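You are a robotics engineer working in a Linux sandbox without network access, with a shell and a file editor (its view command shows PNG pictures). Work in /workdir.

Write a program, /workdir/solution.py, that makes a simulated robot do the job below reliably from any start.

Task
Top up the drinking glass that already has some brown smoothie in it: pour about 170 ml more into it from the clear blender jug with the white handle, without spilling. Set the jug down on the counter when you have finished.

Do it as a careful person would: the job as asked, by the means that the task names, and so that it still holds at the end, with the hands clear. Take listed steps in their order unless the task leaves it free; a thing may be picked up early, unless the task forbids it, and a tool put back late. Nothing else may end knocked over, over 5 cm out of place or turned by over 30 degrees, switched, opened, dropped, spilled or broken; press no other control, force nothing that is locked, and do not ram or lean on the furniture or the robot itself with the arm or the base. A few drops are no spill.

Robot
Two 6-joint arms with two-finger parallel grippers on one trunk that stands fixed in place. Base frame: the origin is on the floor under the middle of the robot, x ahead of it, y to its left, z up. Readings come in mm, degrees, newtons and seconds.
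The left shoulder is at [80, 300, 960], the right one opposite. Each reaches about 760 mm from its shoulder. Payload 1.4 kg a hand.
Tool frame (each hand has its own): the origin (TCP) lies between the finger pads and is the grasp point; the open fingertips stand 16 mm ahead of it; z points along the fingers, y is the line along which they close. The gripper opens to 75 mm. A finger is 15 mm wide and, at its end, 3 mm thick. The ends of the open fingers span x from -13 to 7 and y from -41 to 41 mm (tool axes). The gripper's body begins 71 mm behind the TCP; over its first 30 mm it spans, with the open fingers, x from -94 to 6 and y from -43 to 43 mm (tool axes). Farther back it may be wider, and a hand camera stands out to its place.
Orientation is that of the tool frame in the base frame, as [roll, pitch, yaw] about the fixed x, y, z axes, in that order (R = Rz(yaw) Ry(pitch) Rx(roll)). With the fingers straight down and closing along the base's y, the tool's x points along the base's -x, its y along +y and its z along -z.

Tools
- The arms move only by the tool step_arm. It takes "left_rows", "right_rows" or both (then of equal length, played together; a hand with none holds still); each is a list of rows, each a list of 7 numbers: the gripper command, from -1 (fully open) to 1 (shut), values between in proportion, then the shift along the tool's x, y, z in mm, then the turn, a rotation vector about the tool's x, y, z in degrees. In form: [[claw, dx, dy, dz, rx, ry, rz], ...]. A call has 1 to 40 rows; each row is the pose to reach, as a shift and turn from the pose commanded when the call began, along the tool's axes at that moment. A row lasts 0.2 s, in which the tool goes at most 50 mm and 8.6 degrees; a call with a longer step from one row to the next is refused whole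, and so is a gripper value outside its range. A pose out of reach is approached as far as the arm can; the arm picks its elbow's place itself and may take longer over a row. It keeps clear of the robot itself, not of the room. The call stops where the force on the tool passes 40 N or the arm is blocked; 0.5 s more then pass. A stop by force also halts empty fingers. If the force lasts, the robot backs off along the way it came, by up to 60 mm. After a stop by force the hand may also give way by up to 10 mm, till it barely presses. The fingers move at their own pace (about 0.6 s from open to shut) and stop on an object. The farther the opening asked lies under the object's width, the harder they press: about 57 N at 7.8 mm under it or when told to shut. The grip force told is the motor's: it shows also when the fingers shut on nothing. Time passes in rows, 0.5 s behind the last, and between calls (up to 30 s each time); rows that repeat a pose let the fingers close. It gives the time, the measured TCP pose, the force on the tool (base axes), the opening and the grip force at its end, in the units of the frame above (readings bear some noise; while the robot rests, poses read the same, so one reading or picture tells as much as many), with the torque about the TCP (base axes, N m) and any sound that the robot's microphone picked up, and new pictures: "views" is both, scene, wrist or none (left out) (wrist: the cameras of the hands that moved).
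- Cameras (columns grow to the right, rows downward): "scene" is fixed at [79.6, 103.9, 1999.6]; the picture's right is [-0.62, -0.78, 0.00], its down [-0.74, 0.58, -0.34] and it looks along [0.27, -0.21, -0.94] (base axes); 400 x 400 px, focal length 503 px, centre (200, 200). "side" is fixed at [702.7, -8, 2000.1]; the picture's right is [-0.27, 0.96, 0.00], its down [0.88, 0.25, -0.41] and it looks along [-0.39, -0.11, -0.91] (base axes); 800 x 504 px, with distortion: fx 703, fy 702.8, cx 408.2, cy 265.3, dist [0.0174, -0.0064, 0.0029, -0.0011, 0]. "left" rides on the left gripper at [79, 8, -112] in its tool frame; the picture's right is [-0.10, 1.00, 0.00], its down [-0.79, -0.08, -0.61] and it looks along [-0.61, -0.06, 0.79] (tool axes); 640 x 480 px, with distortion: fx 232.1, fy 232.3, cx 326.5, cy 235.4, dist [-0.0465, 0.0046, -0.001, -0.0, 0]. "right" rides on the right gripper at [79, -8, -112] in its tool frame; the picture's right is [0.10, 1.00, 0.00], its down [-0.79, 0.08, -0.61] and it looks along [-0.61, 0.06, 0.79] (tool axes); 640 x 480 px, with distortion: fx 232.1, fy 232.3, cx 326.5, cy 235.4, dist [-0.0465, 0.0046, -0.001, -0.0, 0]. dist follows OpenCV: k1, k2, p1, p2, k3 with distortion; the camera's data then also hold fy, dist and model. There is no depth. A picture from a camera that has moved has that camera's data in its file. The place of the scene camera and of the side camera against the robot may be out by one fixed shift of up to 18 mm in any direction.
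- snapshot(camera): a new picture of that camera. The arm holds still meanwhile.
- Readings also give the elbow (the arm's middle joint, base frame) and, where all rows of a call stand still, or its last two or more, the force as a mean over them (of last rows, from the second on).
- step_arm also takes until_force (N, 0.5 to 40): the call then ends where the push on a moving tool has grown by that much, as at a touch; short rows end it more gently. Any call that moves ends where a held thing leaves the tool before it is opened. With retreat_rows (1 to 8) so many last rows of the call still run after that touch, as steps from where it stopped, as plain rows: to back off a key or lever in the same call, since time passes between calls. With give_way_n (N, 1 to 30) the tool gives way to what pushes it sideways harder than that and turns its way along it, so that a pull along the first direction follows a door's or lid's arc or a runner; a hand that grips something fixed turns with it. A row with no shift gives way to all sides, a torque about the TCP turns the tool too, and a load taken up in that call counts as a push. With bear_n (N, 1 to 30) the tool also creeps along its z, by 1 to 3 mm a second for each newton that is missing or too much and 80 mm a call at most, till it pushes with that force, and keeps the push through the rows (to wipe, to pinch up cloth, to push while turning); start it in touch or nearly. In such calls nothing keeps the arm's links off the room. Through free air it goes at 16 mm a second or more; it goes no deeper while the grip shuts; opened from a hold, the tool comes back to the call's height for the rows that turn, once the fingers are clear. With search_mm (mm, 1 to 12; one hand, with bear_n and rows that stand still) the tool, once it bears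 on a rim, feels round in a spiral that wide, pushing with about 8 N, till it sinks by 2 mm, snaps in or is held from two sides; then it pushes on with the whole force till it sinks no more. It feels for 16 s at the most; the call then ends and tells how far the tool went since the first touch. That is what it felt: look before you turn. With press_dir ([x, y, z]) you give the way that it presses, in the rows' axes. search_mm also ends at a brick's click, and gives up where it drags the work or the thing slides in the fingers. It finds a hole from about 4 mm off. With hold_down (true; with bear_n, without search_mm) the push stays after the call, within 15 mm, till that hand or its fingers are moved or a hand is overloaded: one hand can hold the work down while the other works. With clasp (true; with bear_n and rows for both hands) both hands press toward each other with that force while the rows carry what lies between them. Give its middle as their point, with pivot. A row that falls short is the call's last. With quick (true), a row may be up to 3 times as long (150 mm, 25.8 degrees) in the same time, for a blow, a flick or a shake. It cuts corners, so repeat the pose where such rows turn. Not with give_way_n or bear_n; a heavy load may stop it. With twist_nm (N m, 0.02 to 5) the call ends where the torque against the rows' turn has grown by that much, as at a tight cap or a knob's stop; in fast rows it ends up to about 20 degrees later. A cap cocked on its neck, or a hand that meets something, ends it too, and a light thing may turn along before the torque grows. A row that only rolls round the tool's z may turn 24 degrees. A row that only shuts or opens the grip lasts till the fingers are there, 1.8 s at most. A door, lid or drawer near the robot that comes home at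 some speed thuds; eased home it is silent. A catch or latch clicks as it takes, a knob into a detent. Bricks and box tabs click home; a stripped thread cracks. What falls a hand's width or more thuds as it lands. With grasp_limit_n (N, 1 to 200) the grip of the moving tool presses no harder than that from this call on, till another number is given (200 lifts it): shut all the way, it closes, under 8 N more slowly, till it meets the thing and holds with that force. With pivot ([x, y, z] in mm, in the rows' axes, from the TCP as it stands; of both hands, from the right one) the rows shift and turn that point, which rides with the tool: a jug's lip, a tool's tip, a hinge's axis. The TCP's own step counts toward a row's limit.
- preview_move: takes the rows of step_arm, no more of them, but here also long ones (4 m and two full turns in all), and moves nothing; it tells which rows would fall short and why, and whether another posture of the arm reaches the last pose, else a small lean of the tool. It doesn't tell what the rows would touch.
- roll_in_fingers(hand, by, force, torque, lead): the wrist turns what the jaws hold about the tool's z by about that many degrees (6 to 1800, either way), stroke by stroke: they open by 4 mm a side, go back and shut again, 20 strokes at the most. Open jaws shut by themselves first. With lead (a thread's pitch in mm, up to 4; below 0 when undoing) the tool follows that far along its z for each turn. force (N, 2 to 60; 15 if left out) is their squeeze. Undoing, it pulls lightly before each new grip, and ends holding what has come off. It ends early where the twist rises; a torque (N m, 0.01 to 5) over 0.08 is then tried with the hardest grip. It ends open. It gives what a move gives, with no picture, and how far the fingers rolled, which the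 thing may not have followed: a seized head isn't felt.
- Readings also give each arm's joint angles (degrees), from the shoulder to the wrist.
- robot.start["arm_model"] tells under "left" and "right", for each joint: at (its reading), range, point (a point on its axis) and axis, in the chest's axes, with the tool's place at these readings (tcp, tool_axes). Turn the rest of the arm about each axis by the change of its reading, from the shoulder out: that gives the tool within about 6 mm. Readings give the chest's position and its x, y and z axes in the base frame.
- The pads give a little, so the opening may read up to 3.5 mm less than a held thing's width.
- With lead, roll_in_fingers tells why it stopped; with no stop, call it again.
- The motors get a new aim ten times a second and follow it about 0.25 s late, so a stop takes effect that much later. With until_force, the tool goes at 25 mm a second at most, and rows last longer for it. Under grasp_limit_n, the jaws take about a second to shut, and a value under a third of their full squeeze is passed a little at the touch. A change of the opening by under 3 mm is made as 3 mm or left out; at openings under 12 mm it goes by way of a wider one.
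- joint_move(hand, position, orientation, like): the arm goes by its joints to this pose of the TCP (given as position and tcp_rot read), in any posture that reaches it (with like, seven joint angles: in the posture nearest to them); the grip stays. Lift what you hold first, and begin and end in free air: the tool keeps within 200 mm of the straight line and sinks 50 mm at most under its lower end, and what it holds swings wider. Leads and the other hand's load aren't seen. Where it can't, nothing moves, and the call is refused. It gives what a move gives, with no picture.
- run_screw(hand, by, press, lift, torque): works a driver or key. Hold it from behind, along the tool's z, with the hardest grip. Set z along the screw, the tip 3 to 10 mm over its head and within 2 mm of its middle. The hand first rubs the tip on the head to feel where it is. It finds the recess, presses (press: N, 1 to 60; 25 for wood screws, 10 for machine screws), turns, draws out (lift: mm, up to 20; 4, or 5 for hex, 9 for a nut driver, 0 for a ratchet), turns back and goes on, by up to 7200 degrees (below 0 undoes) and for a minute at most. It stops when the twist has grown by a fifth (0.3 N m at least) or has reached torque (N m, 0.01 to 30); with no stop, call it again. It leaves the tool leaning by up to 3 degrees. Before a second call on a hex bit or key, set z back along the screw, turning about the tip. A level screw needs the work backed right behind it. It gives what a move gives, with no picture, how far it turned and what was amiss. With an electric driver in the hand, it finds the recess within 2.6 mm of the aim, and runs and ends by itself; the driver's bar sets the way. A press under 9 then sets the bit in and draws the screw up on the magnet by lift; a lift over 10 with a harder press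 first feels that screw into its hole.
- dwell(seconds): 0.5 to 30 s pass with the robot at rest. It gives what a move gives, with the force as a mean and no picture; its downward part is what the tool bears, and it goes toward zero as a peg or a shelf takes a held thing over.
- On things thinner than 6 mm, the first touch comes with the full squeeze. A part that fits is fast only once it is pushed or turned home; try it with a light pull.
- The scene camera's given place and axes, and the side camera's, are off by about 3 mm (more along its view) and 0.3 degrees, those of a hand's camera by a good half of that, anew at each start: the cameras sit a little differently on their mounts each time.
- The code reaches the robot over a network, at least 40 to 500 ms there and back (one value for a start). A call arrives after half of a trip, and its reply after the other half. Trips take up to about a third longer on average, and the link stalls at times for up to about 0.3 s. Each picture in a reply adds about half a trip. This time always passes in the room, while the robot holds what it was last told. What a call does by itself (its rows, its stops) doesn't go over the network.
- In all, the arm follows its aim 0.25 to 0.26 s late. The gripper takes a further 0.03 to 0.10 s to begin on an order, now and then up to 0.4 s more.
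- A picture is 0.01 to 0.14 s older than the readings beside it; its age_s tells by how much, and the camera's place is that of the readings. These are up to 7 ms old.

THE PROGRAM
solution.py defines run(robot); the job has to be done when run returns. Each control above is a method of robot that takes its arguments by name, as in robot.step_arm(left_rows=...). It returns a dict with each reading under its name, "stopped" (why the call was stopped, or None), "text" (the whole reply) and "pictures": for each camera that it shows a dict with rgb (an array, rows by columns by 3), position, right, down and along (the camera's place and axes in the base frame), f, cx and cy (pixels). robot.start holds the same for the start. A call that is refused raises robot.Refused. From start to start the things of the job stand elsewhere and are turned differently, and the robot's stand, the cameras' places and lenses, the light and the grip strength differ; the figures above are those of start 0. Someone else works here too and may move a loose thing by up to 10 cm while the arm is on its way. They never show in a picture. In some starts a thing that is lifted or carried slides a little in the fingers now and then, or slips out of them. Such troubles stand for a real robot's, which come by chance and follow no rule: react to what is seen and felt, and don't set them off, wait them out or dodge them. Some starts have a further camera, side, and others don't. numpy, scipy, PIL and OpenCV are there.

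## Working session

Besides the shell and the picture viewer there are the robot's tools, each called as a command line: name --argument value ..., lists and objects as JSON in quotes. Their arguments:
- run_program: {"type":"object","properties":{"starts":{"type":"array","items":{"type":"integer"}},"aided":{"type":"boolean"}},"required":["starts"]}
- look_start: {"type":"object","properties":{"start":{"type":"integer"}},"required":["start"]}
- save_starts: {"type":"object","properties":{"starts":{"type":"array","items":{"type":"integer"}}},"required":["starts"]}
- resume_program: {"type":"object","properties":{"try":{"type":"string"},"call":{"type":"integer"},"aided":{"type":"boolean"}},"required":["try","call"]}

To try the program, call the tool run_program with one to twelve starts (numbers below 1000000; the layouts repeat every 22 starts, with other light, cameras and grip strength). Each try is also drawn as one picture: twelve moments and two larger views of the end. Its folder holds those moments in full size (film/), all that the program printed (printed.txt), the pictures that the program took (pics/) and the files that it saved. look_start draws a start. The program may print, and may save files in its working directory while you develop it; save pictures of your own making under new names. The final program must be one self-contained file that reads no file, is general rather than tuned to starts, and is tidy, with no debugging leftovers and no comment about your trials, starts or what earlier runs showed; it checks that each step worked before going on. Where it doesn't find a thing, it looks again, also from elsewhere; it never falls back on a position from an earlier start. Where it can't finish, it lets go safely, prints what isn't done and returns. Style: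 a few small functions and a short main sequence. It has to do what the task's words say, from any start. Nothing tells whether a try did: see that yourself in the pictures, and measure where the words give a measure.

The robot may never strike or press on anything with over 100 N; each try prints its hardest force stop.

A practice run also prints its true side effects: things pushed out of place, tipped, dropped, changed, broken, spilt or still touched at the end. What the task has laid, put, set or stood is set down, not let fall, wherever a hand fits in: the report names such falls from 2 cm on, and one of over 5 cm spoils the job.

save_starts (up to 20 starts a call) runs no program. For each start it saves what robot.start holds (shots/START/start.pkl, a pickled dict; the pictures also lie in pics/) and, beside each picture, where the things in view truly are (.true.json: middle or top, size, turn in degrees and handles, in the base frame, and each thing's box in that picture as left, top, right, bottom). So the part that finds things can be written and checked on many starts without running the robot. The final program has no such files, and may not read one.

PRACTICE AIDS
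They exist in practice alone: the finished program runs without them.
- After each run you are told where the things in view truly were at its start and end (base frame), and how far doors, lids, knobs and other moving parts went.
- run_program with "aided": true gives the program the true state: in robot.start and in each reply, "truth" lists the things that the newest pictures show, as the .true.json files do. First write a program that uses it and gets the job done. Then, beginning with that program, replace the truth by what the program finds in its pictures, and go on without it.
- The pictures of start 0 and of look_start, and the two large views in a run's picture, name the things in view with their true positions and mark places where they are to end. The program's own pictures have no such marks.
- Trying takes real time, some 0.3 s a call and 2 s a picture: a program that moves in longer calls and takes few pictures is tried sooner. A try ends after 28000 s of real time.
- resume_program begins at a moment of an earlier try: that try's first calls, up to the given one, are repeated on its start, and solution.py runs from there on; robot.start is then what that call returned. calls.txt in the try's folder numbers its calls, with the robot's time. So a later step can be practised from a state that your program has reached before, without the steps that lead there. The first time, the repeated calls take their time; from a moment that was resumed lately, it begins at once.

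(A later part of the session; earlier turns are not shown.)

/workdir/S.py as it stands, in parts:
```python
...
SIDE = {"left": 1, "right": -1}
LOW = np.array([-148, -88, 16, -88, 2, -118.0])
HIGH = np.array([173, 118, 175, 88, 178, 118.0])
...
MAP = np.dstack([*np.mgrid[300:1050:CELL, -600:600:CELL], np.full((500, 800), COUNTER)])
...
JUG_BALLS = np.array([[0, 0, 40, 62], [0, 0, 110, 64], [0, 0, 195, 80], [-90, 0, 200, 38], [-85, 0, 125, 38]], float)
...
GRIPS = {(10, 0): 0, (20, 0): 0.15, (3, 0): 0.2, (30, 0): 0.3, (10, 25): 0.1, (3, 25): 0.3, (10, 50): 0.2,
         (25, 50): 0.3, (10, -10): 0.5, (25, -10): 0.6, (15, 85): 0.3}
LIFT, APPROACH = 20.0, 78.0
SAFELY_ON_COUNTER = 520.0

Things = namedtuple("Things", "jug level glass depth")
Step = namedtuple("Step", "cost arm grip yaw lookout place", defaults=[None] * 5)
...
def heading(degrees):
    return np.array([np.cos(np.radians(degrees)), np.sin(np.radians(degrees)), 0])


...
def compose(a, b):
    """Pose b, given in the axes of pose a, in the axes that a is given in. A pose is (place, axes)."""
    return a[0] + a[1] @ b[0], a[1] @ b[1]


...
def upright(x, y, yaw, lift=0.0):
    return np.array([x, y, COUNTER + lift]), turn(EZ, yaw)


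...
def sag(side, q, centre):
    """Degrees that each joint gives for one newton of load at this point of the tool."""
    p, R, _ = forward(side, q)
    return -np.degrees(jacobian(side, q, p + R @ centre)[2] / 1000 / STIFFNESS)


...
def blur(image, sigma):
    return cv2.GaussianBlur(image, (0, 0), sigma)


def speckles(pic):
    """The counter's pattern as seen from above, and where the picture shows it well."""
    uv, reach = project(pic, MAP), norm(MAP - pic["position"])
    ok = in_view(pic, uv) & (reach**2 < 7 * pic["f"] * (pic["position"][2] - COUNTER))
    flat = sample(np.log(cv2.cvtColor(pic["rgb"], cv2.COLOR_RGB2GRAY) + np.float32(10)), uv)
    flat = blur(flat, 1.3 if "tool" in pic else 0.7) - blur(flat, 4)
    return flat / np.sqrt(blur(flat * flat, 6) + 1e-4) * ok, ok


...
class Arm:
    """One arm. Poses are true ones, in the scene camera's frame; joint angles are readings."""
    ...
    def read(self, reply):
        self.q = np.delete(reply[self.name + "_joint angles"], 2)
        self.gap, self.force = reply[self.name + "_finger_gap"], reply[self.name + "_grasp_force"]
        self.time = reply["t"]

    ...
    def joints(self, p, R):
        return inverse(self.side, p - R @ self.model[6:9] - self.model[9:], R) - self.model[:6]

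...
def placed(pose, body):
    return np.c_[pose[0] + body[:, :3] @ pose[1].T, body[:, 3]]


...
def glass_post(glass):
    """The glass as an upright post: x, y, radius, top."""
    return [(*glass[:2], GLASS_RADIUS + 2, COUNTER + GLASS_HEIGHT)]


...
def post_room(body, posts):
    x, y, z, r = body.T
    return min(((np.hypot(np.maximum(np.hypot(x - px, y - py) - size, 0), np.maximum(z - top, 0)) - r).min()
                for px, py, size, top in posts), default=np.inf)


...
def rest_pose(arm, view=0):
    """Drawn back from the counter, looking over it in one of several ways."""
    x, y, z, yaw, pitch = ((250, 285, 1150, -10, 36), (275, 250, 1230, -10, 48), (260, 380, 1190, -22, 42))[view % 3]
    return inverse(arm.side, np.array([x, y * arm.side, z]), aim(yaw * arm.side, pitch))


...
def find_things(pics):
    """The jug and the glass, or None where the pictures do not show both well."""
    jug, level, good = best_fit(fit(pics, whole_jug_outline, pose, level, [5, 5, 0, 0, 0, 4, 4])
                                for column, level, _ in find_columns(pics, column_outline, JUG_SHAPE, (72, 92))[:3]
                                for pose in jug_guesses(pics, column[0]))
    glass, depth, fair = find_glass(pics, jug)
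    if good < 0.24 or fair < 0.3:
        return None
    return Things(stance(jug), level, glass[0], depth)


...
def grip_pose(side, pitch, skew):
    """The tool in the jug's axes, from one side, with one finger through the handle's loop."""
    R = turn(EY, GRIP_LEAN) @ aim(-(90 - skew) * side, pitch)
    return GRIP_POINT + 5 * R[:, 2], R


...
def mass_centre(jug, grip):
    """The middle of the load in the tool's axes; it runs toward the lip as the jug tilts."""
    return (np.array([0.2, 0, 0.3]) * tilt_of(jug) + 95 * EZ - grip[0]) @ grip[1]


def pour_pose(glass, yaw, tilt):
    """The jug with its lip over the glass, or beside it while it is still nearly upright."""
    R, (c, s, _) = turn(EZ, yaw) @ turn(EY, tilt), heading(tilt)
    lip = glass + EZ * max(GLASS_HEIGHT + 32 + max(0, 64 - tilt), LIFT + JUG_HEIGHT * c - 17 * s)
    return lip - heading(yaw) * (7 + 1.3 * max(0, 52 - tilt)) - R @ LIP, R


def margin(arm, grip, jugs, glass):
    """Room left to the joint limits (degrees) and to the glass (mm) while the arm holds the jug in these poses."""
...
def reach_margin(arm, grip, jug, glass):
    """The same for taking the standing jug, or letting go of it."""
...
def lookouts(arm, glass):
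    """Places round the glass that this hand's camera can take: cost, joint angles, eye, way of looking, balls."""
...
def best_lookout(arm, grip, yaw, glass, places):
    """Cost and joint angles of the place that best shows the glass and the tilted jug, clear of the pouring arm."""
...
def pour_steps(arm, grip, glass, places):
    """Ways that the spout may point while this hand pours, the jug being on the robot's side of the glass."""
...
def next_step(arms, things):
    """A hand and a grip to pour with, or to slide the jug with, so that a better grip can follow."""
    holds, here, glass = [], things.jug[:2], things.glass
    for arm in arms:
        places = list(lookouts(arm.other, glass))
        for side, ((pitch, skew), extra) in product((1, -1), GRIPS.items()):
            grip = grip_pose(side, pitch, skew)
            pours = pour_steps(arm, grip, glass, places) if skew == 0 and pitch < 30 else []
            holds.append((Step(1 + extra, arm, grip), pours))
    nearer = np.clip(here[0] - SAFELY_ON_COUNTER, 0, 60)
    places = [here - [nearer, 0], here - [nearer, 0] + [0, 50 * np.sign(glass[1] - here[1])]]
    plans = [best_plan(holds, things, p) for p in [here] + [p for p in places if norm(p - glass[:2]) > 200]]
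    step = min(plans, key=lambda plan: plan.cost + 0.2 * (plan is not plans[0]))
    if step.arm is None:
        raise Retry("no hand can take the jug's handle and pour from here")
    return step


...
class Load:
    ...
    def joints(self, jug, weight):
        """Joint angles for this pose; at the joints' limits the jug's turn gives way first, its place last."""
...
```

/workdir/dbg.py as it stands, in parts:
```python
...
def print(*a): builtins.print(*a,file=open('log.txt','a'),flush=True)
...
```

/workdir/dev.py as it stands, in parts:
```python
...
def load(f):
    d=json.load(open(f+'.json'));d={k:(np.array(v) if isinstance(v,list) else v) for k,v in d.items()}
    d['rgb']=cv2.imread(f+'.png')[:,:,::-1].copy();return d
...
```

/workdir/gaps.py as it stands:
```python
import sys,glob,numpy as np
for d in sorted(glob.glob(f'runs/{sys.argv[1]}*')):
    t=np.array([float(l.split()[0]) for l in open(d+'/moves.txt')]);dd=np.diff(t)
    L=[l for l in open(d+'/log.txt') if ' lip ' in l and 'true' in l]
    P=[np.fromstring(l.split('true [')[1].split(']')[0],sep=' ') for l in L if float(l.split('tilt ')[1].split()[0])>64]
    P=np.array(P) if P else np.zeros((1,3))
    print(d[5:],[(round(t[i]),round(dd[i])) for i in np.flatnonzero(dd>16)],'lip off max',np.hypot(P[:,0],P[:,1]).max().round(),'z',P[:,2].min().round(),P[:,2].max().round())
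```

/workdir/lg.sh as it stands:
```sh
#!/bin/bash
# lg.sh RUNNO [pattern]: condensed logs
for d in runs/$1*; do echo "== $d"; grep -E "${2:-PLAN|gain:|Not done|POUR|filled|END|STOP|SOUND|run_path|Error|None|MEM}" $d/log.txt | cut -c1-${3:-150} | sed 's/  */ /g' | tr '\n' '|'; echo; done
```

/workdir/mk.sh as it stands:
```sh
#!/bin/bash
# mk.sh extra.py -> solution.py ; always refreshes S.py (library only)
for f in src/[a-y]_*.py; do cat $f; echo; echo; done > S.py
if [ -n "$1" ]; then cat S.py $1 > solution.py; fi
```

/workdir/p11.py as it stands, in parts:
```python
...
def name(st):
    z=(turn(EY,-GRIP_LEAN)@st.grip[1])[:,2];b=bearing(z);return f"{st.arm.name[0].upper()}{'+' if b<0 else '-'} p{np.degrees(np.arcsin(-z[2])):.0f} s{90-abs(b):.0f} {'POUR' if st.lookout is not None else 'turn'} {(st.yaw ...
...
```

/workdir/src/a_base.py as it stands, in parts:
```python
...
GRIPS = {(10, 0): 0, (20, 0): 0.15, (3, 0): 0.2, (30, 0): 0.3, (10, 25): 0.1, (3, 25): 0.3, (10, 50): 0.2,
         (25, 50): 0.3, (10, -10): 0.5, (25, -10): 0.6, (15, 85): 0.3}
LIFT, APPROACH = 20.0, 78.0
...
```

```bash
cd /workdir; python - <<'E'
def sub(p,*pairs):
    s=open(p).read()
    for a,b in pairs:
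        assert s.count(a)==1,(p,a,s.count(a));s=s.replace(a,b)
    open(p,'w').write(s)
sub('src/b_cam.py',('''def speckles(pic):
    """The counter's pattern as seen from above, and where the picture shows it well."""
''','''def grain(pic):
    """The counter's pattern as seen from above, and where the picture shows it well."""
'''),('''    flat = blur(flat, 1.3 if "tool" in pic else 0.7) - blur(flat, 4)
    return flat / np.sqrt(blur(flat * flat, 6) + 1e-4) * ok, ok
''','''    return blur(flat, 1.3 if "tool" in pic else 0.7) - blur(flat, 4), ok


def speckles(pic):
    """The same at an even strength."""
    flat, ok = grain(pic)
    return flat / np.sqrt(blur(flat * flat, 6) + 1e-4) * ok, ok


def counter_edge(pic):
    """How far ahead of the robot the counter's pattern begins."""
    flat, ok = grain(pic)
    strength = np.ma.median(np.ma.array(abs(flat), mask=~ok)[:260, 200:600], 1).filled(0)
    bare = np.flatnonzero(strength[:200] < 0.4 * np.median(strength[200:]))
    return MAP[bare.max(initial=0), 0, 0]
'''))
E
./mk.sh; cat > p41.py <<'E'
from S import *
import pickle,glob,json
R={}
for n in range(40):
    st=pickle.load(open(f'shots/{n}/start.pkl','rb'));pic=st['pictures']['scene']
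    T={}
    for f in glob.glob(f'shots/{n}/**/*.true.json',recursive=True):
        j=json.load(open(f));j=j['things'] if isinstance(j,dict) and 'things' in j else j
        for t in j: T[t['name']]=t
    d=T.get('top left drawer',{}).get('centre',[724])[0]
    R.setdefault(d,[]).append(int(counter_edge(pic)))
print(R)
from PIL import Image
R={}
for d in sorted(glob.glob('runs/04[3578]*')):
    f=sorted(glob.glob(d+'/pics/*_scene.png'))
    for g in (f[0],f[1],f[-1]):
        pic={k:(np.array(v) if isinstance(v,list) else v) for k,v in json.load(open(g[:-4]+'.json')).items()};pic['rgb']=np.array(Image.open(g).convert('RGB'))
        R.setdefault(int(d.split('start')[1])%22,[]).append(int(counter_edge(pic)))
for k in sorted(R): print(k,R[k])
E
python p41.py 2>&1 | tail -24
```

```text
{574.0: [318, 315, 315, 307, 315, 324, 337, 313, 306, 312, 324, 324, 327], 624.0: [363, 370, 367, 396, 372, 379, 375, 360, 385, 370, 384, 375, 361, 370, 370, 375, 373, 382, 384, 363, 376], 724: [457, 436], 674.0: [415, 432, 415, 421]}
0 [318, 318, 318]
1 [321, 321, 321]
3 [370, 370, 370]
5 [475, 475, 477]
6 [300, 304, 300, 315, 315, 304, 322, 322, 322]
7 [372, 372, 372, 367, 367, 367]
8 [414, 414, 414]
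9 [315, 315, 315, 315, 316, 316]
10 [382, 382, 382]
11 [337, 339, 337, 328, 330, 330]
12 [375, 375, 375, 379, 378, 379, 375, 375, 375]
13 [373, 373, 373, 375, 375, 376]
14 [373, 373, 373, 370, 370, 370]
15 [373, 375, 373, 352, 352, 352]
16 [388, 388, 388, 387, 388, 387, 385, 373, 388]
17 [426, 427, 427, 432, 432, 432, 427, 427, 427, 421, 421, 421]
18 [360, 360, 360, 367, 367, 367, 360, 360, 360]
19 [307, 307, 300, 336, 336, 336, 348, 348, 348]
20 [340, 340, 331, 337, 339, 337, 300, 300, 300, 345, 345, 345]
21 [316, 316, 316]
```

```bash
cd /workdir; python - <<'E'
p='src/b_cam.py';s=open(p).read()
s=s.replace("np.ma.array(abs(flat), mask=~ok)","np.ma.array(abs(np.gradient(flat, axis=1)), mask=~ok)").replace("< 0.4 * np.median(strength[200:])","< 0.55 * np.median(strength[200:])")
open(p,'w').write(s)
E
./mk.sh; python p41.py 2>&1 | tail -24
```

```text
{574.0: [324, 324, 516, 316, 322, 331, 342, 328, 466, 331, 550, 333, 331], 624.0: [372, 376, 375, 400, 388, 385, 382, 364, 592, 379, 391, 382, 381, 379, 378, 384, 381, 388, 598, 573, 390], 724: [466, 469], 674.0: [423, 438, 426, 427]}
0 [324, 324, 324]
1 [490, 490, 493]
3 [376, 376, 376]
5 [484, 484, 486]
6 [492, 492, 480, 516, 501, 514, 331, 331, 331]
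7 [381, 381, 382, 375, 375, 375]
8 [420, 421, 420]
9 [339, 339, 337, 322, 324, 322]
10 [388, 388, 516]
11 [343, 343, 343, 337, 337, 337]
12 [382, 382, 382, 385, 385, 385, 381, 381, 381]
13 [381, 381, 381, 382, 382, 382]
14 [378, 378, 598, 378, 379, 534]
15 [384, 382, 382, 378, 378, 378]
16 [394, 394, 393, 567, 552, 553, 390, 390, 390]
17 [433, 433, 433, 438, 438, 438, 435, 435, 567, 436, 436, 436]
18 [490, 490, 366, 462, 462, 462, 369, 369, 369]
19 [331, 331, 331, 343, 342, 342, 354, 354, 354]
20 [348, 346, 552, 342, 342, 342, 318, 318, 318, 553, 553, 553]
21 [484, 484, 324]
```

```bash
cd /workdir; python - <<'E'
p='src/b_cam.py';s=open(p).read()
a=s.index("    bare = np.flatnonzero");b=s.index("\n\n\n",a)
s=s[:a]+"    return MAP[np.cumsum(strength - 0.5 * np.median(strength[150:])).argmin(), 0, 0]"+s[b:]
open(p,'w').write(s)
E
./mk.sh; python p41.py 2>&1 | tail -24
```

```text
{574.0: [324, 324, 325, 316, 322, 331, 342, 327, 328, 331, 330, 333, 331], 624.0: [370, 376, 375, 384, 387, 384, 381, 364, 390, 378, 391, 382, 381, 378, 378, 384, 381, 388, 388, 369, 390], 724: [466, 447], 674.0: [423, 438, 426, 427]}
0 [324, 324, 324]
1 [331, 331, 331]
3 [376, 376, 376]
5 [484, 484, 484]
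6 [318, 319, 318, 325, 325, 325, 331, 331, 331]
7 [381, 381, 381, 375, 375, 375]
8 [420, 420, 420]
9 [337, 337, 337, 322, 322, 322]
10 [388, 388, 388]
11 [343, 343, 343, 336, 336, 337]
12 [382, 382, 382, 384, 385, 385, 379, 379, 379]
13 [379, 379, 381, 382, 382, 382]
14 [378, 378, 378, 378, 378, 378]
15 [382, 382, 382, 378, 378, 378]
16 [393, 393, 393, 396, 396, 396, 390, 390, 388]
17 [432, 433, 432, 438, 438, 438, 435, 435, 435, 436, 436, 436]
18 [366, 366, 366, 375, 373, 373, 367, 367, 367]
19 [331, 330, 330, 342, 342, 342, 354, 354, 354]
20 [346, 346, 346, 342, 342, 342, 316, 318, 318, 352, 352, 352]
21 [324, 324, 324]
```

```bash
cd /workdir; python - <<'E'
def sub(p,*pairs):
    s=open(p).read()
    for a,b in pairs:
        assert s.count(a)==1,(p,a,s.count(a));s=s.replace(a,b)
    open(p,'w').write(s)
sub('src/a_base.py',('SAFELY_ON_COUNTER = 520.0\n',''),('"jug level glass depth"','"jug level glass depth edge"'))
sub('src/e_see.py',('glass[0], depth)\n','glass[0], depth, counter_edge(pics[-1]))\n'),('"""The jug and the glass, or None where the pictures do not show both well."""','"""The jug and the glass, or None where the pictures do not show both well. The last is the scene camera\'s."""'))
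sub('src/f_hold.py',('here[0] - SAFELY_ON_COUNTER','here[0] - max(things.edge + 70, 520)'))
E
./mk.sh; cat > mc.py <<'E'
import sys,time,json,glob,pickle
from S import *
import S
if len(sys.argv)>4: exec(open(sys.argv[4]).read(),S.__dict__)
np.set_printoptions(precision=0,suppress=True,linewidth=200)
def arms():
    A=[]
    for n in('left','right'):
        a=Arm.__new__(Arm);a.name=n;a.side=SIDE[n];a.model=np.zeros(12);a.q=a.goal=rest_pose(a);A.append(a)
    A[0].other,A[1].other=A[1],A[0];return A
L=[]
for n in range(22):
    T={}
    for f in glob.glob(f'shots/{n}/**/*.true.json',recursive=True):
        j=json.load(open(f));j=j['things'] if isinstance(j,dict) and 'things' in j else j
        for t in j: T[t['name']]=t
    j=T['blender jug'];L.append((np.r_[j['centre'][:2]+27*heading(j['yaw'])[:2],j['yaw']],np.r_[T['patterned glass']['centre'][:2],940.],T.get('top left drawer',{}).get('centre',[724])[0]-244))
def case(mode,i):
    r=np.random.default_rng(i);j,g,e=L[i%22];j=j.copy();g=g.copy()
    while mode!='base':
        J,G=j.copy(),g.copy()
        if mode=='yaw': J[2]=r.uniform(-180,180);J[:2]+=r.uniform(-30,30,2);G[:2]+=r.uniform(-30,30,2)
        if mode=='moved': (J if r.random()<.5 else G)[:2]+=r.uniform(40,100)*heading(r.uniform(0,360))[:2]
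        if J[0]>e+60 and G[0]>e+50 and post_room(placed(upright(*J),JUG_BALLS),glass_post(G))>20: j,g=J,G;break
    return Things(j,95,g,41,e)
if __name__=='__main__':
  A=arms();mode=sys.argv[1]
  for i in eval(sys.argv[2]):
    t=t0=case(mode,i);out=[];c=time.process_time()
    for k in range(6):
        try: s=S.next_step(A,t)
        except Retry: out.append('FAIL');break
        out.append(f"{s.arm.name[0]}{'P' if s.lookout is not None else 't'}{(s.yaw+180)%360-180:.0f}({s.cost:.1f})"+('' if s.place is None else str(s.place-t.jug[:2])))
        if s.lookout is not None: break
        t=t._replace(jug=np.r_[s.place,s.yaw])
    else: out.append('LOOP')
    print(i,t0.jug,t0.glass[:2],t0.edge,*out,f'{(time.process_time()-c)/len(out):.0f}s',flush=True,file=open(sys.argv[3],'a'))
E
rm -f v/mc_*; export OMP_NUM_THREADS=1 OPENBLAS_NUM_THREADS=1; python mc.py base "range(0,22,2)" v/mc_base & python mc.py base "range(1,22,2)" v/mc_base; wait; sort -n v/mc_base
```

```text
0 [ 441. -107.  111.] [437.  62.] 330.0 rP90(2.2) 2s
1 [ 431. -100. -155.] [515.  88.] 330.0 lt-89(4.9)[0. 0.] rP0(2.8) 3s
2 [ 509. -138.   91.] [541. 142.] 380.0 rP100(2.5) 4s
3 [ 506. -275.  124.] [547.  56.] 380.0 rP80(2.1) 5s
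4 [ 546. -196.  -27.] [685.  74.] 380.0 lt15(4.6)[0. 0.] lP40(3.3) 2s
5 [ 634. -135. -102.] [597. 157.] 480 lt-108(5.1)[-60.  50.] lP-50(3.8) 2s
6 [ 489. -110. -112.] [467. 123.] 330.0 rP10(3.5) 3s
7 [ 598. -141.   55.] [698. 181.] 380.0 rt37(4.5)[0. 0.] lP40(3.2) 2s
8 [561. -87. 115.] [646. 198.] 430.0 rt55(4.2)[0. 0.] lP30(2.9) 3s
9 [ 472.  -85. -173.] [642. 155.] 330.0 lt-143(4.6)[0. 0.] lP-60(3.1) 3s
10 [ 516. -173.    2.] [557.  82.] 380.0 lP20(2.8) 5s
11 [ 462. -261.   -4.] [638.  80.] 330.0 lP30(2.8) 3s
12 [641. -78.  15.] [547. 169.] 380.0 lP30(3.1) 2s
13 [ 587. -237.  -11.] [595. -14.] 380.0 rt49(3.6)[0. 0.] rP80(2.1) 3s
14 [ 587. -190. -105.] [587. 124.] 380.0 rt-15(4.9)[-60.  50.] lP30(3.1) 3s
15 [ 561. -128.   85.] [513.  59.] 380.0 rP90(2.1) 2s
16 [538. -64.  -2.] [672. 222.] 380.0 lP40(3.1) 3s
17 [ 551. -221.   96.] [562.  20.] 430.0 rP80(2.0) 4s
18 [ 499. -109.   74.] [646. 254.] 380.0 lP30(3.2) 4s
19 [ 577. -114.    7.] [524.  96.] 330.0 lP20(3.0) 4s
20 [ 511. -107.    4.] [556. 262.] 330.0 lP40(2.9) 4s
21 [ 497. -143.   82.] [627. 173.] 330.0 rt52(4.0)[0. 0.] lP30(2.7) 4s
```

```bash
cd /workdir; export OMP_NUM_THREADS=1 OPENBLAS_NUM_THREADS=1; timeout 560 python mc.py yaw "range(88)" v/mc_yaw & timeout 560 python mc.py moved "range(110)" v/mc_moved; wait; wc -l v/mc_yaw v/mc_moved; grep -h "FAIL\|LOOP" v/mc_yaw; echo; grep -h "FAIL\|LOOP" v/mc_moved
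```

```text
   88 v/mc_yaw
  110 v/mc_moved
  198 total
26 [ 530. -222.   -3.] [698.  93.] 380.0 FAIL 2s
29 [ 599. -140. -162.] [684. 159.] 380.0 FAIL 2s
34 [ 663.  -93. -179.] [556. 168.] 380.0 FAIL 2s
41 [ 593. -136.  163.] [544. 117.] 330.0 FAIL 4s
48 [ 552. -195.  -40.] [697.  83.] 380.0 FAIL 2s
51 [ 587. -156.  159.] [681. 198.] 380.0 FAIL 2s
53 [ 485.  -95. -176.] [668. 131.] 330.0 FAIL 2s
65 [ 498. -151. -163.] [611. 200.] 330.0 FAIL 4s
70 [ 559. -207.  -43.] [713.  88.] 380.0 FAIL 2s
73 [ 587. -155.   -3.] [727. 164.] 380.0 FAIL 2s
82 [559. -81. 179.] [701. 217.] 380.0 FAIL 2s
85 [ 575. -116. -164.] [523. 119.] 330.0 FAIL 3s

4 [ 546. -196.  -27.] [755.  63.] 380.0 FAIL 2s
7 [ 598. -141.   55.] [713.  88.] 380.0 FAIL 2s
9 [ 472.  -85. -173.] [596. 120.] 330.0 FAIL 2s
16 [538. -64.  -2.] [727. 259.] 380.0 FAIL 2s
40 [ 499. -109.   74.] [722. 225.] 380.0 FAIL 2s
89 [ 489. -143. -155.] [515.  88.] 330.0 FAIL 3s
93 [ 709. -108. -102.] [597. 157.] 480 FAIL 2s
97 [ 472.  -85. -173.] [577. 147.] 330.0 FAIL 4s
```

```bash
cd /workdir; cat > mc2.py <<'E'
import sys;sys.argv=sys.argv[:1]
from mc import *
A=arms()
C=[('yaw',i) for i in(26,29,34,41,48,51,53,65,70,73,82,85)]+[('moved',i) for i in(4,7,9,16,40,89,93,97)]
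for m,i in C:
    t=case(m,i);o=[]
    for arm in A:
        places=list(lookouts(arm.other,t.glass));ys=set();raw=set();now=[]
        for side,((pitch,skew),extra) in product((1,-1),GRIPS.items()):
            grip=grip_pose(side,pitch,skew)
            if reach_margin(arm,grip,t.jug,t.glass)>1: now.append((side,pitch,skew))
            if skew==0 and pitch<30:
                ys|={(side,s.yaw) for s in pour_steps(arm,grip,t.glass,places) if s.cost<np.inf}
                raw|={(side,y) for y in range(-60,101,10) if margin(arm,grip,[pour_pose(t.glass,y,k) for k in(80,55,30,0)],t.glass)>5}
        o.append(f"{arm.name[0]}: look {len(places)} pours {[y for s,y in sorted(ys)]} raw {[y for s,y in sorted(raw)]} grips {len(now)}")
    print(m,i,t.jug,t.glass[:2],*o)
E
OMP_NUM_THREADS=1 python mc2.py | sed 's/, /,/g'
```

```text
yaw 26 [ 530. -222.   -3.] [698.  93.] l: look 108 pours [] raw [50,60] grips 6 r: look 156 pours [] raw [] grips 5
yaw 29 [ 599. -140. -162.] [684. 159.] l: look 93 pours [-60,30,40] raw [-60,30,40,50,60,70] grips 0 r: look 167 pours [] raw [] grips 0
yaw 34 [ 663.  -93. -179.] [556. 168.] l: look 150 pours [-60,-50,20,30,40,50] raw [-60,-50,20,30,40,50,60,70,80,90] grips 0 r: look 171 pours [] raw [] grips 0
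yaw 41 [ 593. -136.  163.] [544. 117.] l: look 169 pours [-60,-50,10,20,30,40,50] raw [-60,-50,10,20,30,40,50,60,70,80,90] grips 0 r: look 177 pours [-10,0,80,90,100] raw [-40,-30,-20,-10,0,80,90,100] grips 0
yaw 48 [ 552. -195.  -40.] [697.  83.] l: look 115 pours [] raw [50] grips 5 r: look 154 pours [] raw [] grips 10
yaw 51 [ 587. -156.  159.] [681. 198.] l: look 79 pours [-60,-50,30,40] raw [-60,-50,30,40,50,60,70,80] grips 0 r: look 172 pours [] raw [] grips 0
yaw 53 [ 485.  -95. -176.] [668. 131.] l: look 111 pours [-60,-50,20,30,40] raw [-60,-50,20,30,40,50,60,70] grips 0 r: look 168 pours [] raw [] grips 0
yaw 65 [ 498. -151. -163.] [611. 200.] l: look 112 pours [-60,-50,-40,20,30,40,50] raw [-60,-50,-40,20,30,40,50,60,70,80,90] grips 0 r: look 177 pours [] raw [] grips 0
yaw 70 [ 559. -207.  -43.] [713.  88.] l: look 97 pours [] raw [] grips 4 r: look 152 pours [] raw [] grips 10
yaw 73 [ 587. -155.   -3.] [727. 164.] l: look 70 pours [] raw [] grips 7 r: look 153 pours [] raw [] grips 6
yaw 82 [559. -81. 179.] [701. 217.] l: look 59 pours [-60,-50,40] raw [-60,-50,40,50,60,70,80] grips 0 r: look 165 pours [] raw [] grips 0
yaw 85 [ 575. -116. -164.] [523. 119.] l: look 169 pours [-60,-50,10,20,30,40,50] raw [-60,-50,10,20,30,40,50,60,70,80,90] grips 0 r: look 174 pours [-10,0,10,80,90,100] raw [-50,-40,-30,-20,-10,0,10,80,90,100] grips 0
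moved 4 [ 546. -196.  -27.] [755.  63.] l: look 88 pours [] raw [] grips 6 r: look 123 pours [] raw [] grips 12
moved 7 [ 598. -141.   55.] [713.  88.] l: look 96 pours [] raw [] grips 1 r: look 152 pours [] raw [] grips 11
moved 9 [ 472.  -85. -173.] [596. 120.] l: look 153 pours [-60,-50,10,20,30,40,50] raw [-60,-50,10,20,30,40,50,60,70,80] grips 0 r: look 177 pours [] raw [] grips 0
moved 16 [538. -64.  -2.] [727. 259.] l: look 41 pours [] raw [60,70] grips 10 r: look 159 pours [] raw [] grips 7
moved 40 [ 499. -109.   74.] [722. 225.] l: look 54 pours [] raw [50,60,70] grips 3 r: look 159 pours [] raw [] grips 10
moved 89 [ 489. -143. -155.] [515.  88.] l: look 176 pours [-60,10,20,30,40] raw [-60,10,20,30,40,50,60,70,80] grips 0 r: look 174 pours [-20,-10,0,10,70,80,90,100] raw [-50,-40,-30,-20,-10,0,10,70,80,90,100] grips 0
moved 93 [ 709. -108. -102.] [597. 157.] l: look 139 pours [-60,-50,20,30,40,50] raw [-60,-50,20,30,40,50,60,70,80] grips 0 r: look 183 pours [] raw [] grips 0
moved 97 [ 472.  -85. -173.] [577. 147.] l: look 153 pours [-60,-50,10,20,30,40,50] raw [-60,-50,10,20,30,40,50,60,70,80,90] grips 0 r: look 179 pours [] raw [] grips 0
```

```bash
cd /workdir; python - <<'E'
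s=open('mc.py').read()
s=s.replace("        if mode=='moved':","        if mode=='noise': d=r.normal(0,6,2);J[:2]+=d+r.normal(0,3,2);G[:2]+=d+r.normal(0,2,2);J[2]+=r.normal(0,2)\n        if mode=='moved':")
s=s.replace("        t=t._replace(jug=np.r_[s.place,s.yaw])","        t=t._replace(jug=np.r_[s.place,s.yaw]+(mode=='noise')*np.random.default_rng(i*7+k).normal(0,[10,10,5]))")
open('mc.py','w').write(s)
E
export OMP_NUM_THREADS=1 OPENBLAS_NUM_THREADS=1; timeout 570 python mc.py noise "[22*k+l for k in range(20) for l in (4,9,1)]" v/mc_noise & timeout 570 python mc.py noise "[22*k+l for k in range(14) for l in (5,7,14,12,16,6)]" v/mc_noise; wait; wc -l v/mc_noise; grep -h "FAIL\|LOOP" v/mc_noise | awk '{print $1%22, $0}' | sort -n; awk '{n=gsub(/[lr][tP]-?[0-9]/,"&"); c[$1%22" "n]++} END{for(k in c) print k,c[k]}' v/mc_noise | sort -n | tr '\n' ';'
```

```text
144 v/mc_noise
4 158 [ 555. -197.  -24.] [700.  70.] 380.0 FAIL 2s
4 202 [ 554. -202.  -25.] [694.  73.] 380.0 FAIL 2s
4 268 [ 553. -200.  -25.] [694.  74.] 380.0 FAIL 2s
4 378 [ 549. -197.  -30.] [691.  72.] 380.0 FAIL 2s
4 422 [ 560. -198.  -29.] [697.  79.] 380.0 FAIL 2s
1 2 20;4 0 5;4 2 15;5 2 9;5 3 5;6 1 14;7 1 1;7 2 12;7 3 1;9 1 10;9 2 10;12 1 14;14 2 9;14 3 5;16 1 14;
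```

```bash
cd /workdir; cat > mc3.py <<'E'
import sys;sys.argv=sys.argv[:1]
from mc import *
A=arms();arm=A[0]
for g in ([685,74,940.],[700,75,940.],[725,90,940.]):
  g=np.array(g);places=list(lookouts(arm.other,g));print(g)
  for pitch in(3,10,20):
    grip=grip_pose(1,pitch,0)
    for yaw in(30,40,45,50,55,60,70):
        o=[]
        for k in(0,30,55,80):
            j=pour_pose(g,yaw,k);q=arm.joints(*compose(j,grip));st=q-10.5*sag(1,q,mass_centre(j,grip));m=np.minimum(np.minimum(q-LOW,HIGH-q),np.minimum(st-LOW,HIGH-st));o.append(f"{m.min():.0f}j{m.argmin()+1}")
        if pitch!=20 or g[0]==700: print(' ',pitch,yaw,*o,round(best_lookout(arm,grip,yaw,g,places)[0],2),end=' |')
    print()
E
OMP_NUM_THREADS=1 python mc3.py
```

```text
[685.  74. 940.]
  3 30 55j4 54j5 44j5 -5j3 1.35 |  3 40 58j4 55j3 46j3 13j3 1.56 |  3 45 60j4 50j3 44j3 16j3 1.75 |  3 50 58j3 43j3 41j3 17j3 inf |  3 55 48j3 35j3 37j3 16j3 inf |  3 60 36j3 23j3 31j3 14j3 inf |  3 70 -5j3 -5j3 10j3 -2j3 inf |
  10 30 62j5 49j5 34j3 -5j3 1.35 |  10 40 63j3 43j3 34j3 -5j3 1.56 |  10 45 56j3 38j3 32j3 -5j3 1.75 |  10 50 47j3 30j3 29j3 -5j3 inf |  10 55 36j3 19j3 25j3 -5j3 inf |  10 60 20j3 -5j3 19j3 -5j3 inf |  10 70 -5j3 -5j3 -6j3 -6j3 inf |

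[700.  75. 940.]
  3 30 56j4 53j5 41j3 -5j3 1.36 |  3 40 59j4 50j3 40j3 -5j3 1.56 |  3 45 61j4 45j3 38j3 -5j3 1.76 |  3 50 54j3 38j3 35j3 -5j3 inf |  3 55 44j3 29j3 30j3 -5j3 inf |  3 60 30j3 14j3 23j3 -5j3 inf |  3 70 -5j3 -5j3 -6j3 -6j3 inf |
  10 30 61j5 45j3 25j3 -5j3 1.36 |  10 40 59j3 38j3 26j3 -5j3 1.56 |  10 45 52j3 32j3 24j3 -5j3 1.76 |  10 50 43j3 23j3 21j3 -5j3 inf |  10 55 31j3 7j3 15j3 -5j3 inf |  10 60 10j3 -5j3 2j3 -5j3 inf |  10 70 -5j3 -5j3 -6j3 -6j3 inf |
  20 30 54j3 13j3 -5j3 -4j3 1.36 |  20 40 42j3 -5j3 -5j3 -5j3 1.56 |  20 45 32j3 -5j3 -5j3 -5j3 1.76 |  20 50 17j3 -5j3 -5j3 -5j3 inf |  20 55 -5j3 -5j3 -5j3 -5j3 inf |  20 60 -5j3 -5j3 -5j3 -5j3 inf |  20 70 -5j3 -5j3 -5j3 -5j3 inf |
[725.  90. 940.]
  3 30 57j4 49j5 31j3 -5j3 1.54 |  3 40 59j4 45j3 31j3 -5j3 inf |  3 45 58j3 39j3 29j3 -5j3 inf |  3 50 50j3 32j3 25j3 -5j3 inf |  3 55 40j3 21j3 19j3 -5j3 inf |  3 60 25j3 -6j3 8j3 -5j3 inf |  3 70 -5j3 -5j3 -6j3 -6j3 inf |
  10 30 58j5 37j3 4j3 -5j3 1.54 |  10 40 55j3 30j3 9j3 -5j3 inf |  10 45 48j3 24j3 6j3 -5j3 inf |  10 50 39j3 12j3 -5j3 -5j3 inf |  10 55 25j3 -5j3 -5j3 -5j3 inf |  10 60 -5j3 -5j3 -5j3 -5j3 inf |  10 70 -5j3 -5j3 -6j3 -6j3 inf |
```

```bash
cd /workdir; sed -i 's/for pitch in(3,10,20)/for pitch in(-5,-12,-20)/; s/for yaw in(30,40,45,50,55,60,70)/for yaw in(10,20,30,40,50)/; s/(\[685,74,940.\],/([750,70,940.],/' mc3.py; OMP_NUM_THREADS=1 python mc3.py; for d in runs/047*; do grep " lip " $d/log.txt | sed -E 's/.* tilt ([0-9.]+) .*/\1/' | sort -n | tail -1; done | tr '\n' ' '; grep -l "" runs/*start4/log.txt runs/*start224*/log.txt 2>/dev/null | tail -3; grep -h "PLAN\|^[0-9] find" runs/04*start{4,224,9904}/log.txt 2>/dev/null | cut -c1-140
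```

```text
[750.  70. 940.]
  -5 10 25j5 24j5 20j3 -4j3 1.16 |  -5 20 39j4 40j5 29j3 -5j3 1.33 |  -5 30 42j4 53j3 31j3 -5j3 1.54 |  -5 40 46j4 44j3 28j3 -5j3 inf |  -5 50 46j3 28j3 17j3 -5j3 inf |
  -12 10 13j4 30j5 30j5 -4j3 1.16 |  -12 20 22j4 44j4 42j3 -5j3 1.33 |  -12 30 27j4 47j4 43j3 -5j3 1.54 |  -12 40 33j4 50j4 38j3 -5j3 inf |  -12 50 40j4 38j3 28j3 -5j3 inf |
  -20 10 -7j4 24j4 38j5 -5j3 1.16 |  -20 20 4j4 30j4 49j6 -5j3 1.33 |  -20 30 12j4 33j4 51j4 -5j3 1.54 |  -20 40 18j4 38j4 46j3 -5j3 inf |  -20 50 26j4 44j4 36j3 -6j3 inf |
[700.  75. 940.]
  -5 10 26j5 25j5 23j5 -4j3 1.03 |  -5 20 36j4 42j5 37j5 -5j3 1.18 |  -5 30 39j4 56j4 52j5 11j3 1.36 |  -5 40 42j4 58j4 51j3 18j3 1.56 |  -5 50 48j4 49j3 45j3 18j3 inf |
  -12 10 11j4 31j5 30j5 -4j3 1.03 |  -12 20 20j4 41j4 45j5 18j3 1.18 |  -12 30 24j4 43j4 54j6 26j3 1.36 |  -12 40 29j4 46j4 56j6 29j6 1.56 |  -12 50 35j4 50j4 51j3 26j3 inf |
  -20 10 -10j4 21j4 39j5 23j3 1.03 |  -20 20 2j4 27j4 45j4 28j6 1.18 |  -20 30 9j4 30j4 46j4 28j6 1.36 |  -20 40 14j4 33j4 47j4 29j6 1.56 |  -20 50 21j4 38j4 49j4 29j6 inf |
[725.  90. 940.]
  -5 10 23j5 23j5 21j5 -4j3 1.14 |  -5 20 37j4 39j5 35j5 -5j3 1.33 |  -5 30 39j4 55j5 46j3 -5j3 1.54 |  -5 40 43j4 56j3 44j3 -5j3 inf |  -5 50 49j4 44j3 38j3 -5j3 inf |
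  -12 10 9j4 28j5 28j5 -4j3 1.14 |  -12 20 19j4 41j4 42j5 -5j3 1.33 |  -12 30 24j4 44j4 54j6 8j3 1.54 |  -12 40 29j4 47j4 52j3 14j3 inf |  -12 50 36j4 51j4 45j3 12j3 inf |
  -20 10 -11j4 21j4 36j5 -5j3 1.14 |  -20 20 1j4 27j4 47j4 18j3 1.33 |  -20 30 9j4 31j4 48j4 25j3 1.54 |  -20 40 15j4 34j4 49j4 26j3 inf |  -20 50 22j4 39j4 50j3 20j3 inf |
70.6 70.5 75.6 71.5 71.4 71.1 71.7 72.1 71.4 72.9 75.4 71.8 runs/032_start4/log.txt
runs/035_start4/log.txt
runs/041_start224/log.txt
6 find 3 [0.35, 0.14, 0.13] 0.45 [ 551.3 -208.7  -27.5] 94.5 [691.   58.5] 41.3 true yaw -27.0 tilt 0 [522.0, -184.0, 1063.0] [685.  74. 940
PLAN L+ p10 s25 turn 14 (4.33) [0. 0.]
PLAN L+ p3 s0 POUR 30 (3.07) 
```

```bash
cd /workdir; cat > mc4.py <<'E'
import sys;sys.argv=sys.argv[:1]
from mc import *
A=arms()
C=[('yaw',i) for i in(29,34,41,51,53,65,82,85)]+[('moved',i) for i in(9,89,93,97)]
for m,i in C:
    t=case(m,i);o=[]
    for arm in A:
        for side,pitch,skew in product((1,-1),(-25,-12,10,25,40,55),(-25,-18,-10,0,25)):
            r=reach_margin(arm,grip_pose(side,pitch,skew),t.jug,t.glass)
            if r>1: o.append(f"{arm.name[0]}{pitch},{skew}:{r:.0f}")
    print(m,i,t.jug,t.glass[:2],*o)
E
OMP_NUM_THREADS=1 python mc4.py
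```

```text
yaw 29 [ 599. -140. -162.] [684. 159.]
yaw 34 [ 663.  -93. -179.] [556. 168.]
yaw 41 [ 593. -136.  163.] [544. 117.] r-12,-25:26 r-12,-18:24 r-12,-10:16 r10,-25:17
yaw 51 [ 587. -156.  159.] [681. 198.] r-12,-25:25 r-12,-18:23 r-12,-10:17 r-12,0:5 r10,-25:31 r10,-18:18
yaw 53 [ 485.  -95. -176.] [668. 131.] l-25,-25:3 l-25,-18:2 l-12,-25:29 l-12,-18:30 l-12,-10:28 l-12,0:11 l10,-25:28 l10,-18:17 r-12,-25:6 r10,-25:18 r10,-18:11
yaw 65 [ 498. -151. -163.] [611. 200.] l-25,-25:8 l-25,-18:8 l-25,-10:8 l-25,0:6 l-12,-25:33 l-12,-18:33 l-12,-10:35 l-12,0:25 l10,-25:21 l10,-18:14
yaw 82 [559. -81. 179.] [701. 217.] r-12,-25:22 r-12,-18:16
yaw 85 [ 575. -116. -164.] [523. 119.]
moved 9 [ 472.  -85. -173.] [596. 120.] l-12,-25:27 l-12,-18:13 l10,-25:37 l10,-18:18 r-12,-25:3 r10,-25:17 r10,-18:10
moved 89 [ 489. -143. -155.] [515.  88.] l-12,-25:13 l10,-25:17
moved 93 [ 709. -108. -102.] [597. 157.] l-25,-10:16 l-25,0:18 l-12,-10:8 l-12,0:20 r-25,-25:16 r-25,-18:14 r-12,-25:19 r-12,-18:10
moved 97 [ 472.  -85. -173.] [577. 147.] l-12,-25:26 l-12,-18:10 l10,-25:36 l10,-18:12 r-12,-25:3 r10,-25:17 r10,-18:10
```

```bash
cd /workdir; sed -i 's/(25, -10): 0.6, (15, 85): 0.3}/(25, -10): 0.6, (15, 85): 0.3, (-12, 0): 0.4, (-12, -10): 0.7}/' src/a_base.py; (cat dbg.py; echo "GRIPS.update({(-12,0):-0.5,(-12,-10):-0.5})") > v/x.py; ./mk.sh v/x.py; python -c "import solution"; python -c "print([(s,s%22) for s in (30012,30017,30009,30015,30013,30008)])"
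```

```text
[(30012, 4), (30017, 9), (30009, 1), (30015, 7), (30013, 5), (30008, 0)]
```

run_program --starts '[30012,30017,30009,30015,30013,30008]' --aided true

```text
start 30012: the program ran to its end; ended at 276 s after 380 calls; force stops 0; side effects: none; picture: runs/049_start30012/film.png
truly, at the start (base frame, mm): blender jug middle [522.0, -184.0, 1063.0], turned -27.0 degrees; patterned glass middle [685.0, 74.0, 997.0], turned 33.0 degrees; pulse button middle [653.0, 440.0, 986.0], slid to -0.0 (shut 0.0, open 4.0); top left drawer middle [624.0, 345.0, 813.0], slid to 0.0 (shut 0.0, open 475.0); blender speed dial middle [647.0, 500.0, 993.0], turned to 0.0 degrees (shut 0.0, open 135.0); kitchen light dimmer knob middle [100.0, 632.0, 1243.0], turned to 270.0 degrees (shut 0.0, open 270.0)
truly, at the end (base frame, mm): blender jug middle [492.0, -183.0, 1063.0], turned -11.0 degrees; patterned glass middle [685.0, 74.0, 997.0], turned 33.0 degrees; kitchen light dimmer knob middle [100.0, 632.0, 1243.0], turned to 270.0 degrees (shut 0.0, open 270.0)
truly, parts that move: pulse button slides from 0 (shut) to 4 (open) mm: -0 at the start, -0 to -0 on the way, -0 at the end; top left drawer slides from 0 (shut) to 475 (open) mm: 0 at the start, 0 to 0 on the way, 0 at the end; blender speed dial turns from 0 (shut) to 135 (open) degrees: 0 at the start, 0 to 0 on the way, 0 at the end; kitchen light dimmer knob turns from 0 (shut) to 270 (open) degrees: 270 at the start, 270 to 270 on the way, 270 at the end

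start 30017: the program ran to its end; ended at 270 s after 431 calls; force stops 0; side effects: none; picture: runs/049_start30017/film.png
truly, at the start (base frame, mm): blender jug middle [499.0, -82.0, 1063.0], turned -173.0 degrees; patterned glass middle [642.0, 155.0, 997.0], turned -49.0 degrees; top left drawer middle [574.0, 495.0, 813.0], slid to 0.0 (shut 0.0, open 475.0); spinach leaf middle [643.0, -363.0, 960.0], turned -101.0 degrees; spinach leaf middle [656.0, -486.0, 958.0], turned -124.0 degrees; pulse button middle [603.0, 590.0, 986.0], slid to -0.0 (shut 0.0, open 4.0); dish cloth middle [465.0, -828.0, 941.0], its own corners [[350.0, -784.0, 941.0], [351.0, -785.0, 943.0], [569.0, -769.0, 943.0], [569.0, -767.0, 941.0]], 52% lying open
truly, at the end (base frame, mm): blender jug middle [502.0, -60.0, 1063.0], turned -129.0 degrees; patterned glass middle [642.0, 155.0, 997.0], turned -49.0 degrees
truly, parts that move: top left drawer slides from 0 (shut) to 475 (open) mm: 0 at the start, 0 to 0 on the way, 0 at the end; pulse button slides from 0 (shut) to 4 (open) mm: -0 at the start, -0 to -0 on the way, -0 at the end; blender speed dial turns from 0 (shut) to 135 (open) degrees: 0 at the start, 0 to 0 on the way, 0 at the end; drive coupling turns from 0 (shut) to 360 (open) degrees: 0 at the start, 0 to 0 on the way, 0 at the end

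start 30009: the program ran to its end; ended at 215 s after 353 calls; force stops 0; side effects: none; picture: runs/049_start30009/film.png
truly, at the start (base frame, mm): blender jug middle [455.0, -89.0, 1063.0], turned -155.0 degrees; patterned glass middle [515.0, 88.0, 997.0], turned -16.0 degrees; pulse button middle [603.0, 490.0, 986.0], slid to -0.0 (shut 0.0, open 4.0); top left drawer middle [574.0, 395.0, 813.0], slid to 0.0 (shut 0.0, open 475.0); blender speed dial middle [597.0, 550.0, 993.0], turned to 0.0 degrees (shut 0.0, open 135.0)
truly, at the end (base frame, mm): blender jug middle [423.0, -79.0, 1063.0], turned -94.0 degrees; patterned glass middle [515.0, 88.0, 997.0], turned -16.0 degrees; pulse button middle [603.0, 490.0, 986.0], slid to -0.0 (shut 0.0, open 4.0)
truly, parts that move: pulse button slides from 0 (shut) to 4 (open) mm: -0 at the start, -0 to -0 on the way, -0 at the end; top left drawer slides from 0 (shut) to 475 (open) mm: 0 at the start, 0 to 0 on the way, 0 at the end; blender speed dial turns from 0 (shut) to 135 (open) degrees: 0 at the start, 0 to 0 on the way, 0 at the end; kitchen light dimmer knob turns from 0 (shut) to 270 (open) degrees: 270 at the start, 270 to 270 on the way, 270 at the end; drive coupling turns from 0 (shut) to 360 (open) degrees: 0 at the start, 0 to 0 on the way, 0 at the end

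start 30015: the program ran to its end; ended at 263 s after 282 calls; force stops 0; side effects: none; picture: runs/049_start30015/film.png
truly, at the start (base frame, mm): blender jug middle [583.0, -163.0, 1063.0], turned 55.0 degrees; patterned glass middle [698.0, 181.0, 997.0], turned 56.0 degrees; top left drawer middle [624.0, 445.0, 813.0], slid to 0.0 (shut 0.0, open 475.0); pulse button middle [653.0, 540.0, 986.0], slid to -0.0 (shut 0.0, open 4.0)
truly, at the end (base frame, mm): blender jug middle [591.0, -155.0, 1063.0], turned 52.0 degrees; patterned glass middle [698.0, 181.0, 997.0], turned 56.0 degrees
truly, parts that move: top left drawer slides from 0 (shut) to 475 (open) mm: 0 at the start, 0 to 0 on the way, 0 at the end; pulse button slides from 0 (shut) to 4 (open) mm: -0 at the start, -0 to -0 on the way, -0 at the end

start 30013: the program ran to its end; ended at 265 s after 318 calls; force stops 0; side effects: none; picture: runs/049_start30013/film.png
truly, at the start (base frame, mm): blender jug middle [640.0, -109.0, 1063.0], turned -102.0 degrees; patterned glass middle [597.0, 157.0, 997.0], turned -31.0 degrees; right counter cupboard door middle [527.0, -279.0, 530.0], turned to 0.0 degrees (shut 0.0, open 108.0)
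truly, at the end (base frame, mm): blender jug middle [599.0, -125.0, 1063.0], turned -81.0 degrees; patterned glass middle [597.0, 157.0, 997.0], turned -31.0 degrees
truly, parts that move: right counter cupboard door turns from 0 (shut) to 108 (open) degrees: 0 at the start, 0 to 0 on the way, 0 at the end

start 30008: the program ran to its end; ended at 157 s after 261 calls; force stops 0; side effects: none; picture: runs/049_start30008/film.png
truly, at the start (base frame, mm): blender jug middle [451.0, -132.0, 1063.0], turned 111.0 degrees; patterned glass middle [437.0, 62.0, 997.0], turned 128.0 degrees; top left drawer middle [574.0, 445.0, 813.0], slid to 0.0 (shut 0.0, open 475.0); pulse button middle [603.0, 540.0, 986.0], slid to -0.0 (shut 0.0, open 4.0); blender speed dial middle [597.0, 600.0, 993.0], turned to 0.0 degrees (shut 0.0, open 135.0); spinach leaf middle [643.0, -413.0, 960.0], turned -101.0 degrees; spinach leaf middle [656.0, -536.0, 958.0], turned -124.0 degrees
truly, at the end (base frame, mm): blender jug middle [452.0, -133.0, 1063.0], turned 112.0 degrees; patterned glass middle [437.0, 62.0, 997.0], turned 128.0 degrees
truly, parts that move: top left drawer slides from 0 (shut) to 475 (open) mm: 0 at the start, 0 to 0 on the way, 0 at the end; pulse button slides from 0 (shut) to 4 (open) mm: -0 at the start, -0 to -0 on the way, -0 at the end; blender speed dial turns from 0 (shut) to 135 (open) degrees: 0 at the start, 0 to 0 on the way, 0 at the end
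```

```bash
cd /workdir; ./lg.sh 049 "PLAN|gain:|Not done|END|STOP|SOUND|run_path|Error|None" 80; python gaps.py 049 | cut -c1-200; for d in runs/049*; do grep " reach" $d/log.txt | cut -c1-60; done
```

```text
== runs/049_start30008
PLAN R+ p-12 s0 POUR 80 (1.58) |END 156.1 glass +163 jug -159|
== runs/049_start30009
PLAN L- p25 s-10 turn -90 (4.80) [0. 0.]|PLAN R- p10 s0 POUR 0 (2.89) |END 213.7 glass +171 jug -169|
== runs/049_start30012
PLAN L+ p10 s25 turn 15 (3.74) [0. 0.]|PLAN L+ p-12 s0 POUR 20 (2.44) |Looking again: the jug has slid in the fingers|PLAN L+ p-12 s0 POUR 20 (2.65) |END 274.7 glass +160 jug -167|
== runs/049_start30013
PLAN R- p-12 s0 POUR -10 (3.44) |END 262.8 glass +168 jug -172|
== runs/049_start30015
PLAN L+ p-12 s0 POUR 30 (2.39) |END 261.0 glass +176 jug -163|
== runs/049_start30017
PLAN L- p-12 s-10 turn -127 (3.27) [0. 0.]|PLAN L- p-12 s0 POUR -50 (2.54) |Looking again: the handle does not sit firmly in the fingers|PLAN L- p-12 s0 POUR -50 (2.56) |END 268.7 glass +171 jug -168|
049_start30008 [] lip off max 8.0 z 142.0 150.0
049_start30009 [] lip off max 7.0 z 138.0 147.0
049_start30012 [] lip off max 12.0 z 138.0 141.0
049_start30013 [] lip off max 12.0 z 143.0 147.0
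049_start30015 [] lip off max 10.0 z 143.0 146.0
049_start30017 [] lip off max 7.0 z 144.0 147.0
27 reach [0.52, 0.51, 0.53, 0.48, 0.47, 0.47] [ 435.3 -101.5
27 reach [0.46, 0.46, 0.47, 0.49, 0.5, 0.5] [439.  -85.3 943
71 reach [0.62, 0.62, 0.62, 0.63, 0.63, 0.63] [419.2 -84.7 9
28 reach [0.45, 0.44, 0.45, 0.44, 0.44, 0.44] [ 538.9 -195.4
70 reach [0.47, 0.46, 0.46, 0.46, 0.46, 0.46] [ 524.1 -221.2
128 reach [0.41, 0.41, 0.41, 0.41, 0.41, 0.41] [ 512.5 -201.
45 reach [0.59, 0.59, 0.59, 0.51, 0.51, 0.51] [ 624.6 -137.6
37 reach [0.56, 0.56, 0.56, 0.5, 0.51, 0.51] [ 612.6 -142.2 
29 reach [0.44, 0.44, 0.44, 0.45, 0.42, 0.44] [479.3 -89.1 9
70 reach [0.48, 0.47, 0.47, 0.44, 0.44, 0.44] [479.6 -89.  9
120 reach [0.48, 0.48, 0.48, 0.44, 0.45, 0.44] [486.3 -84.7 
```

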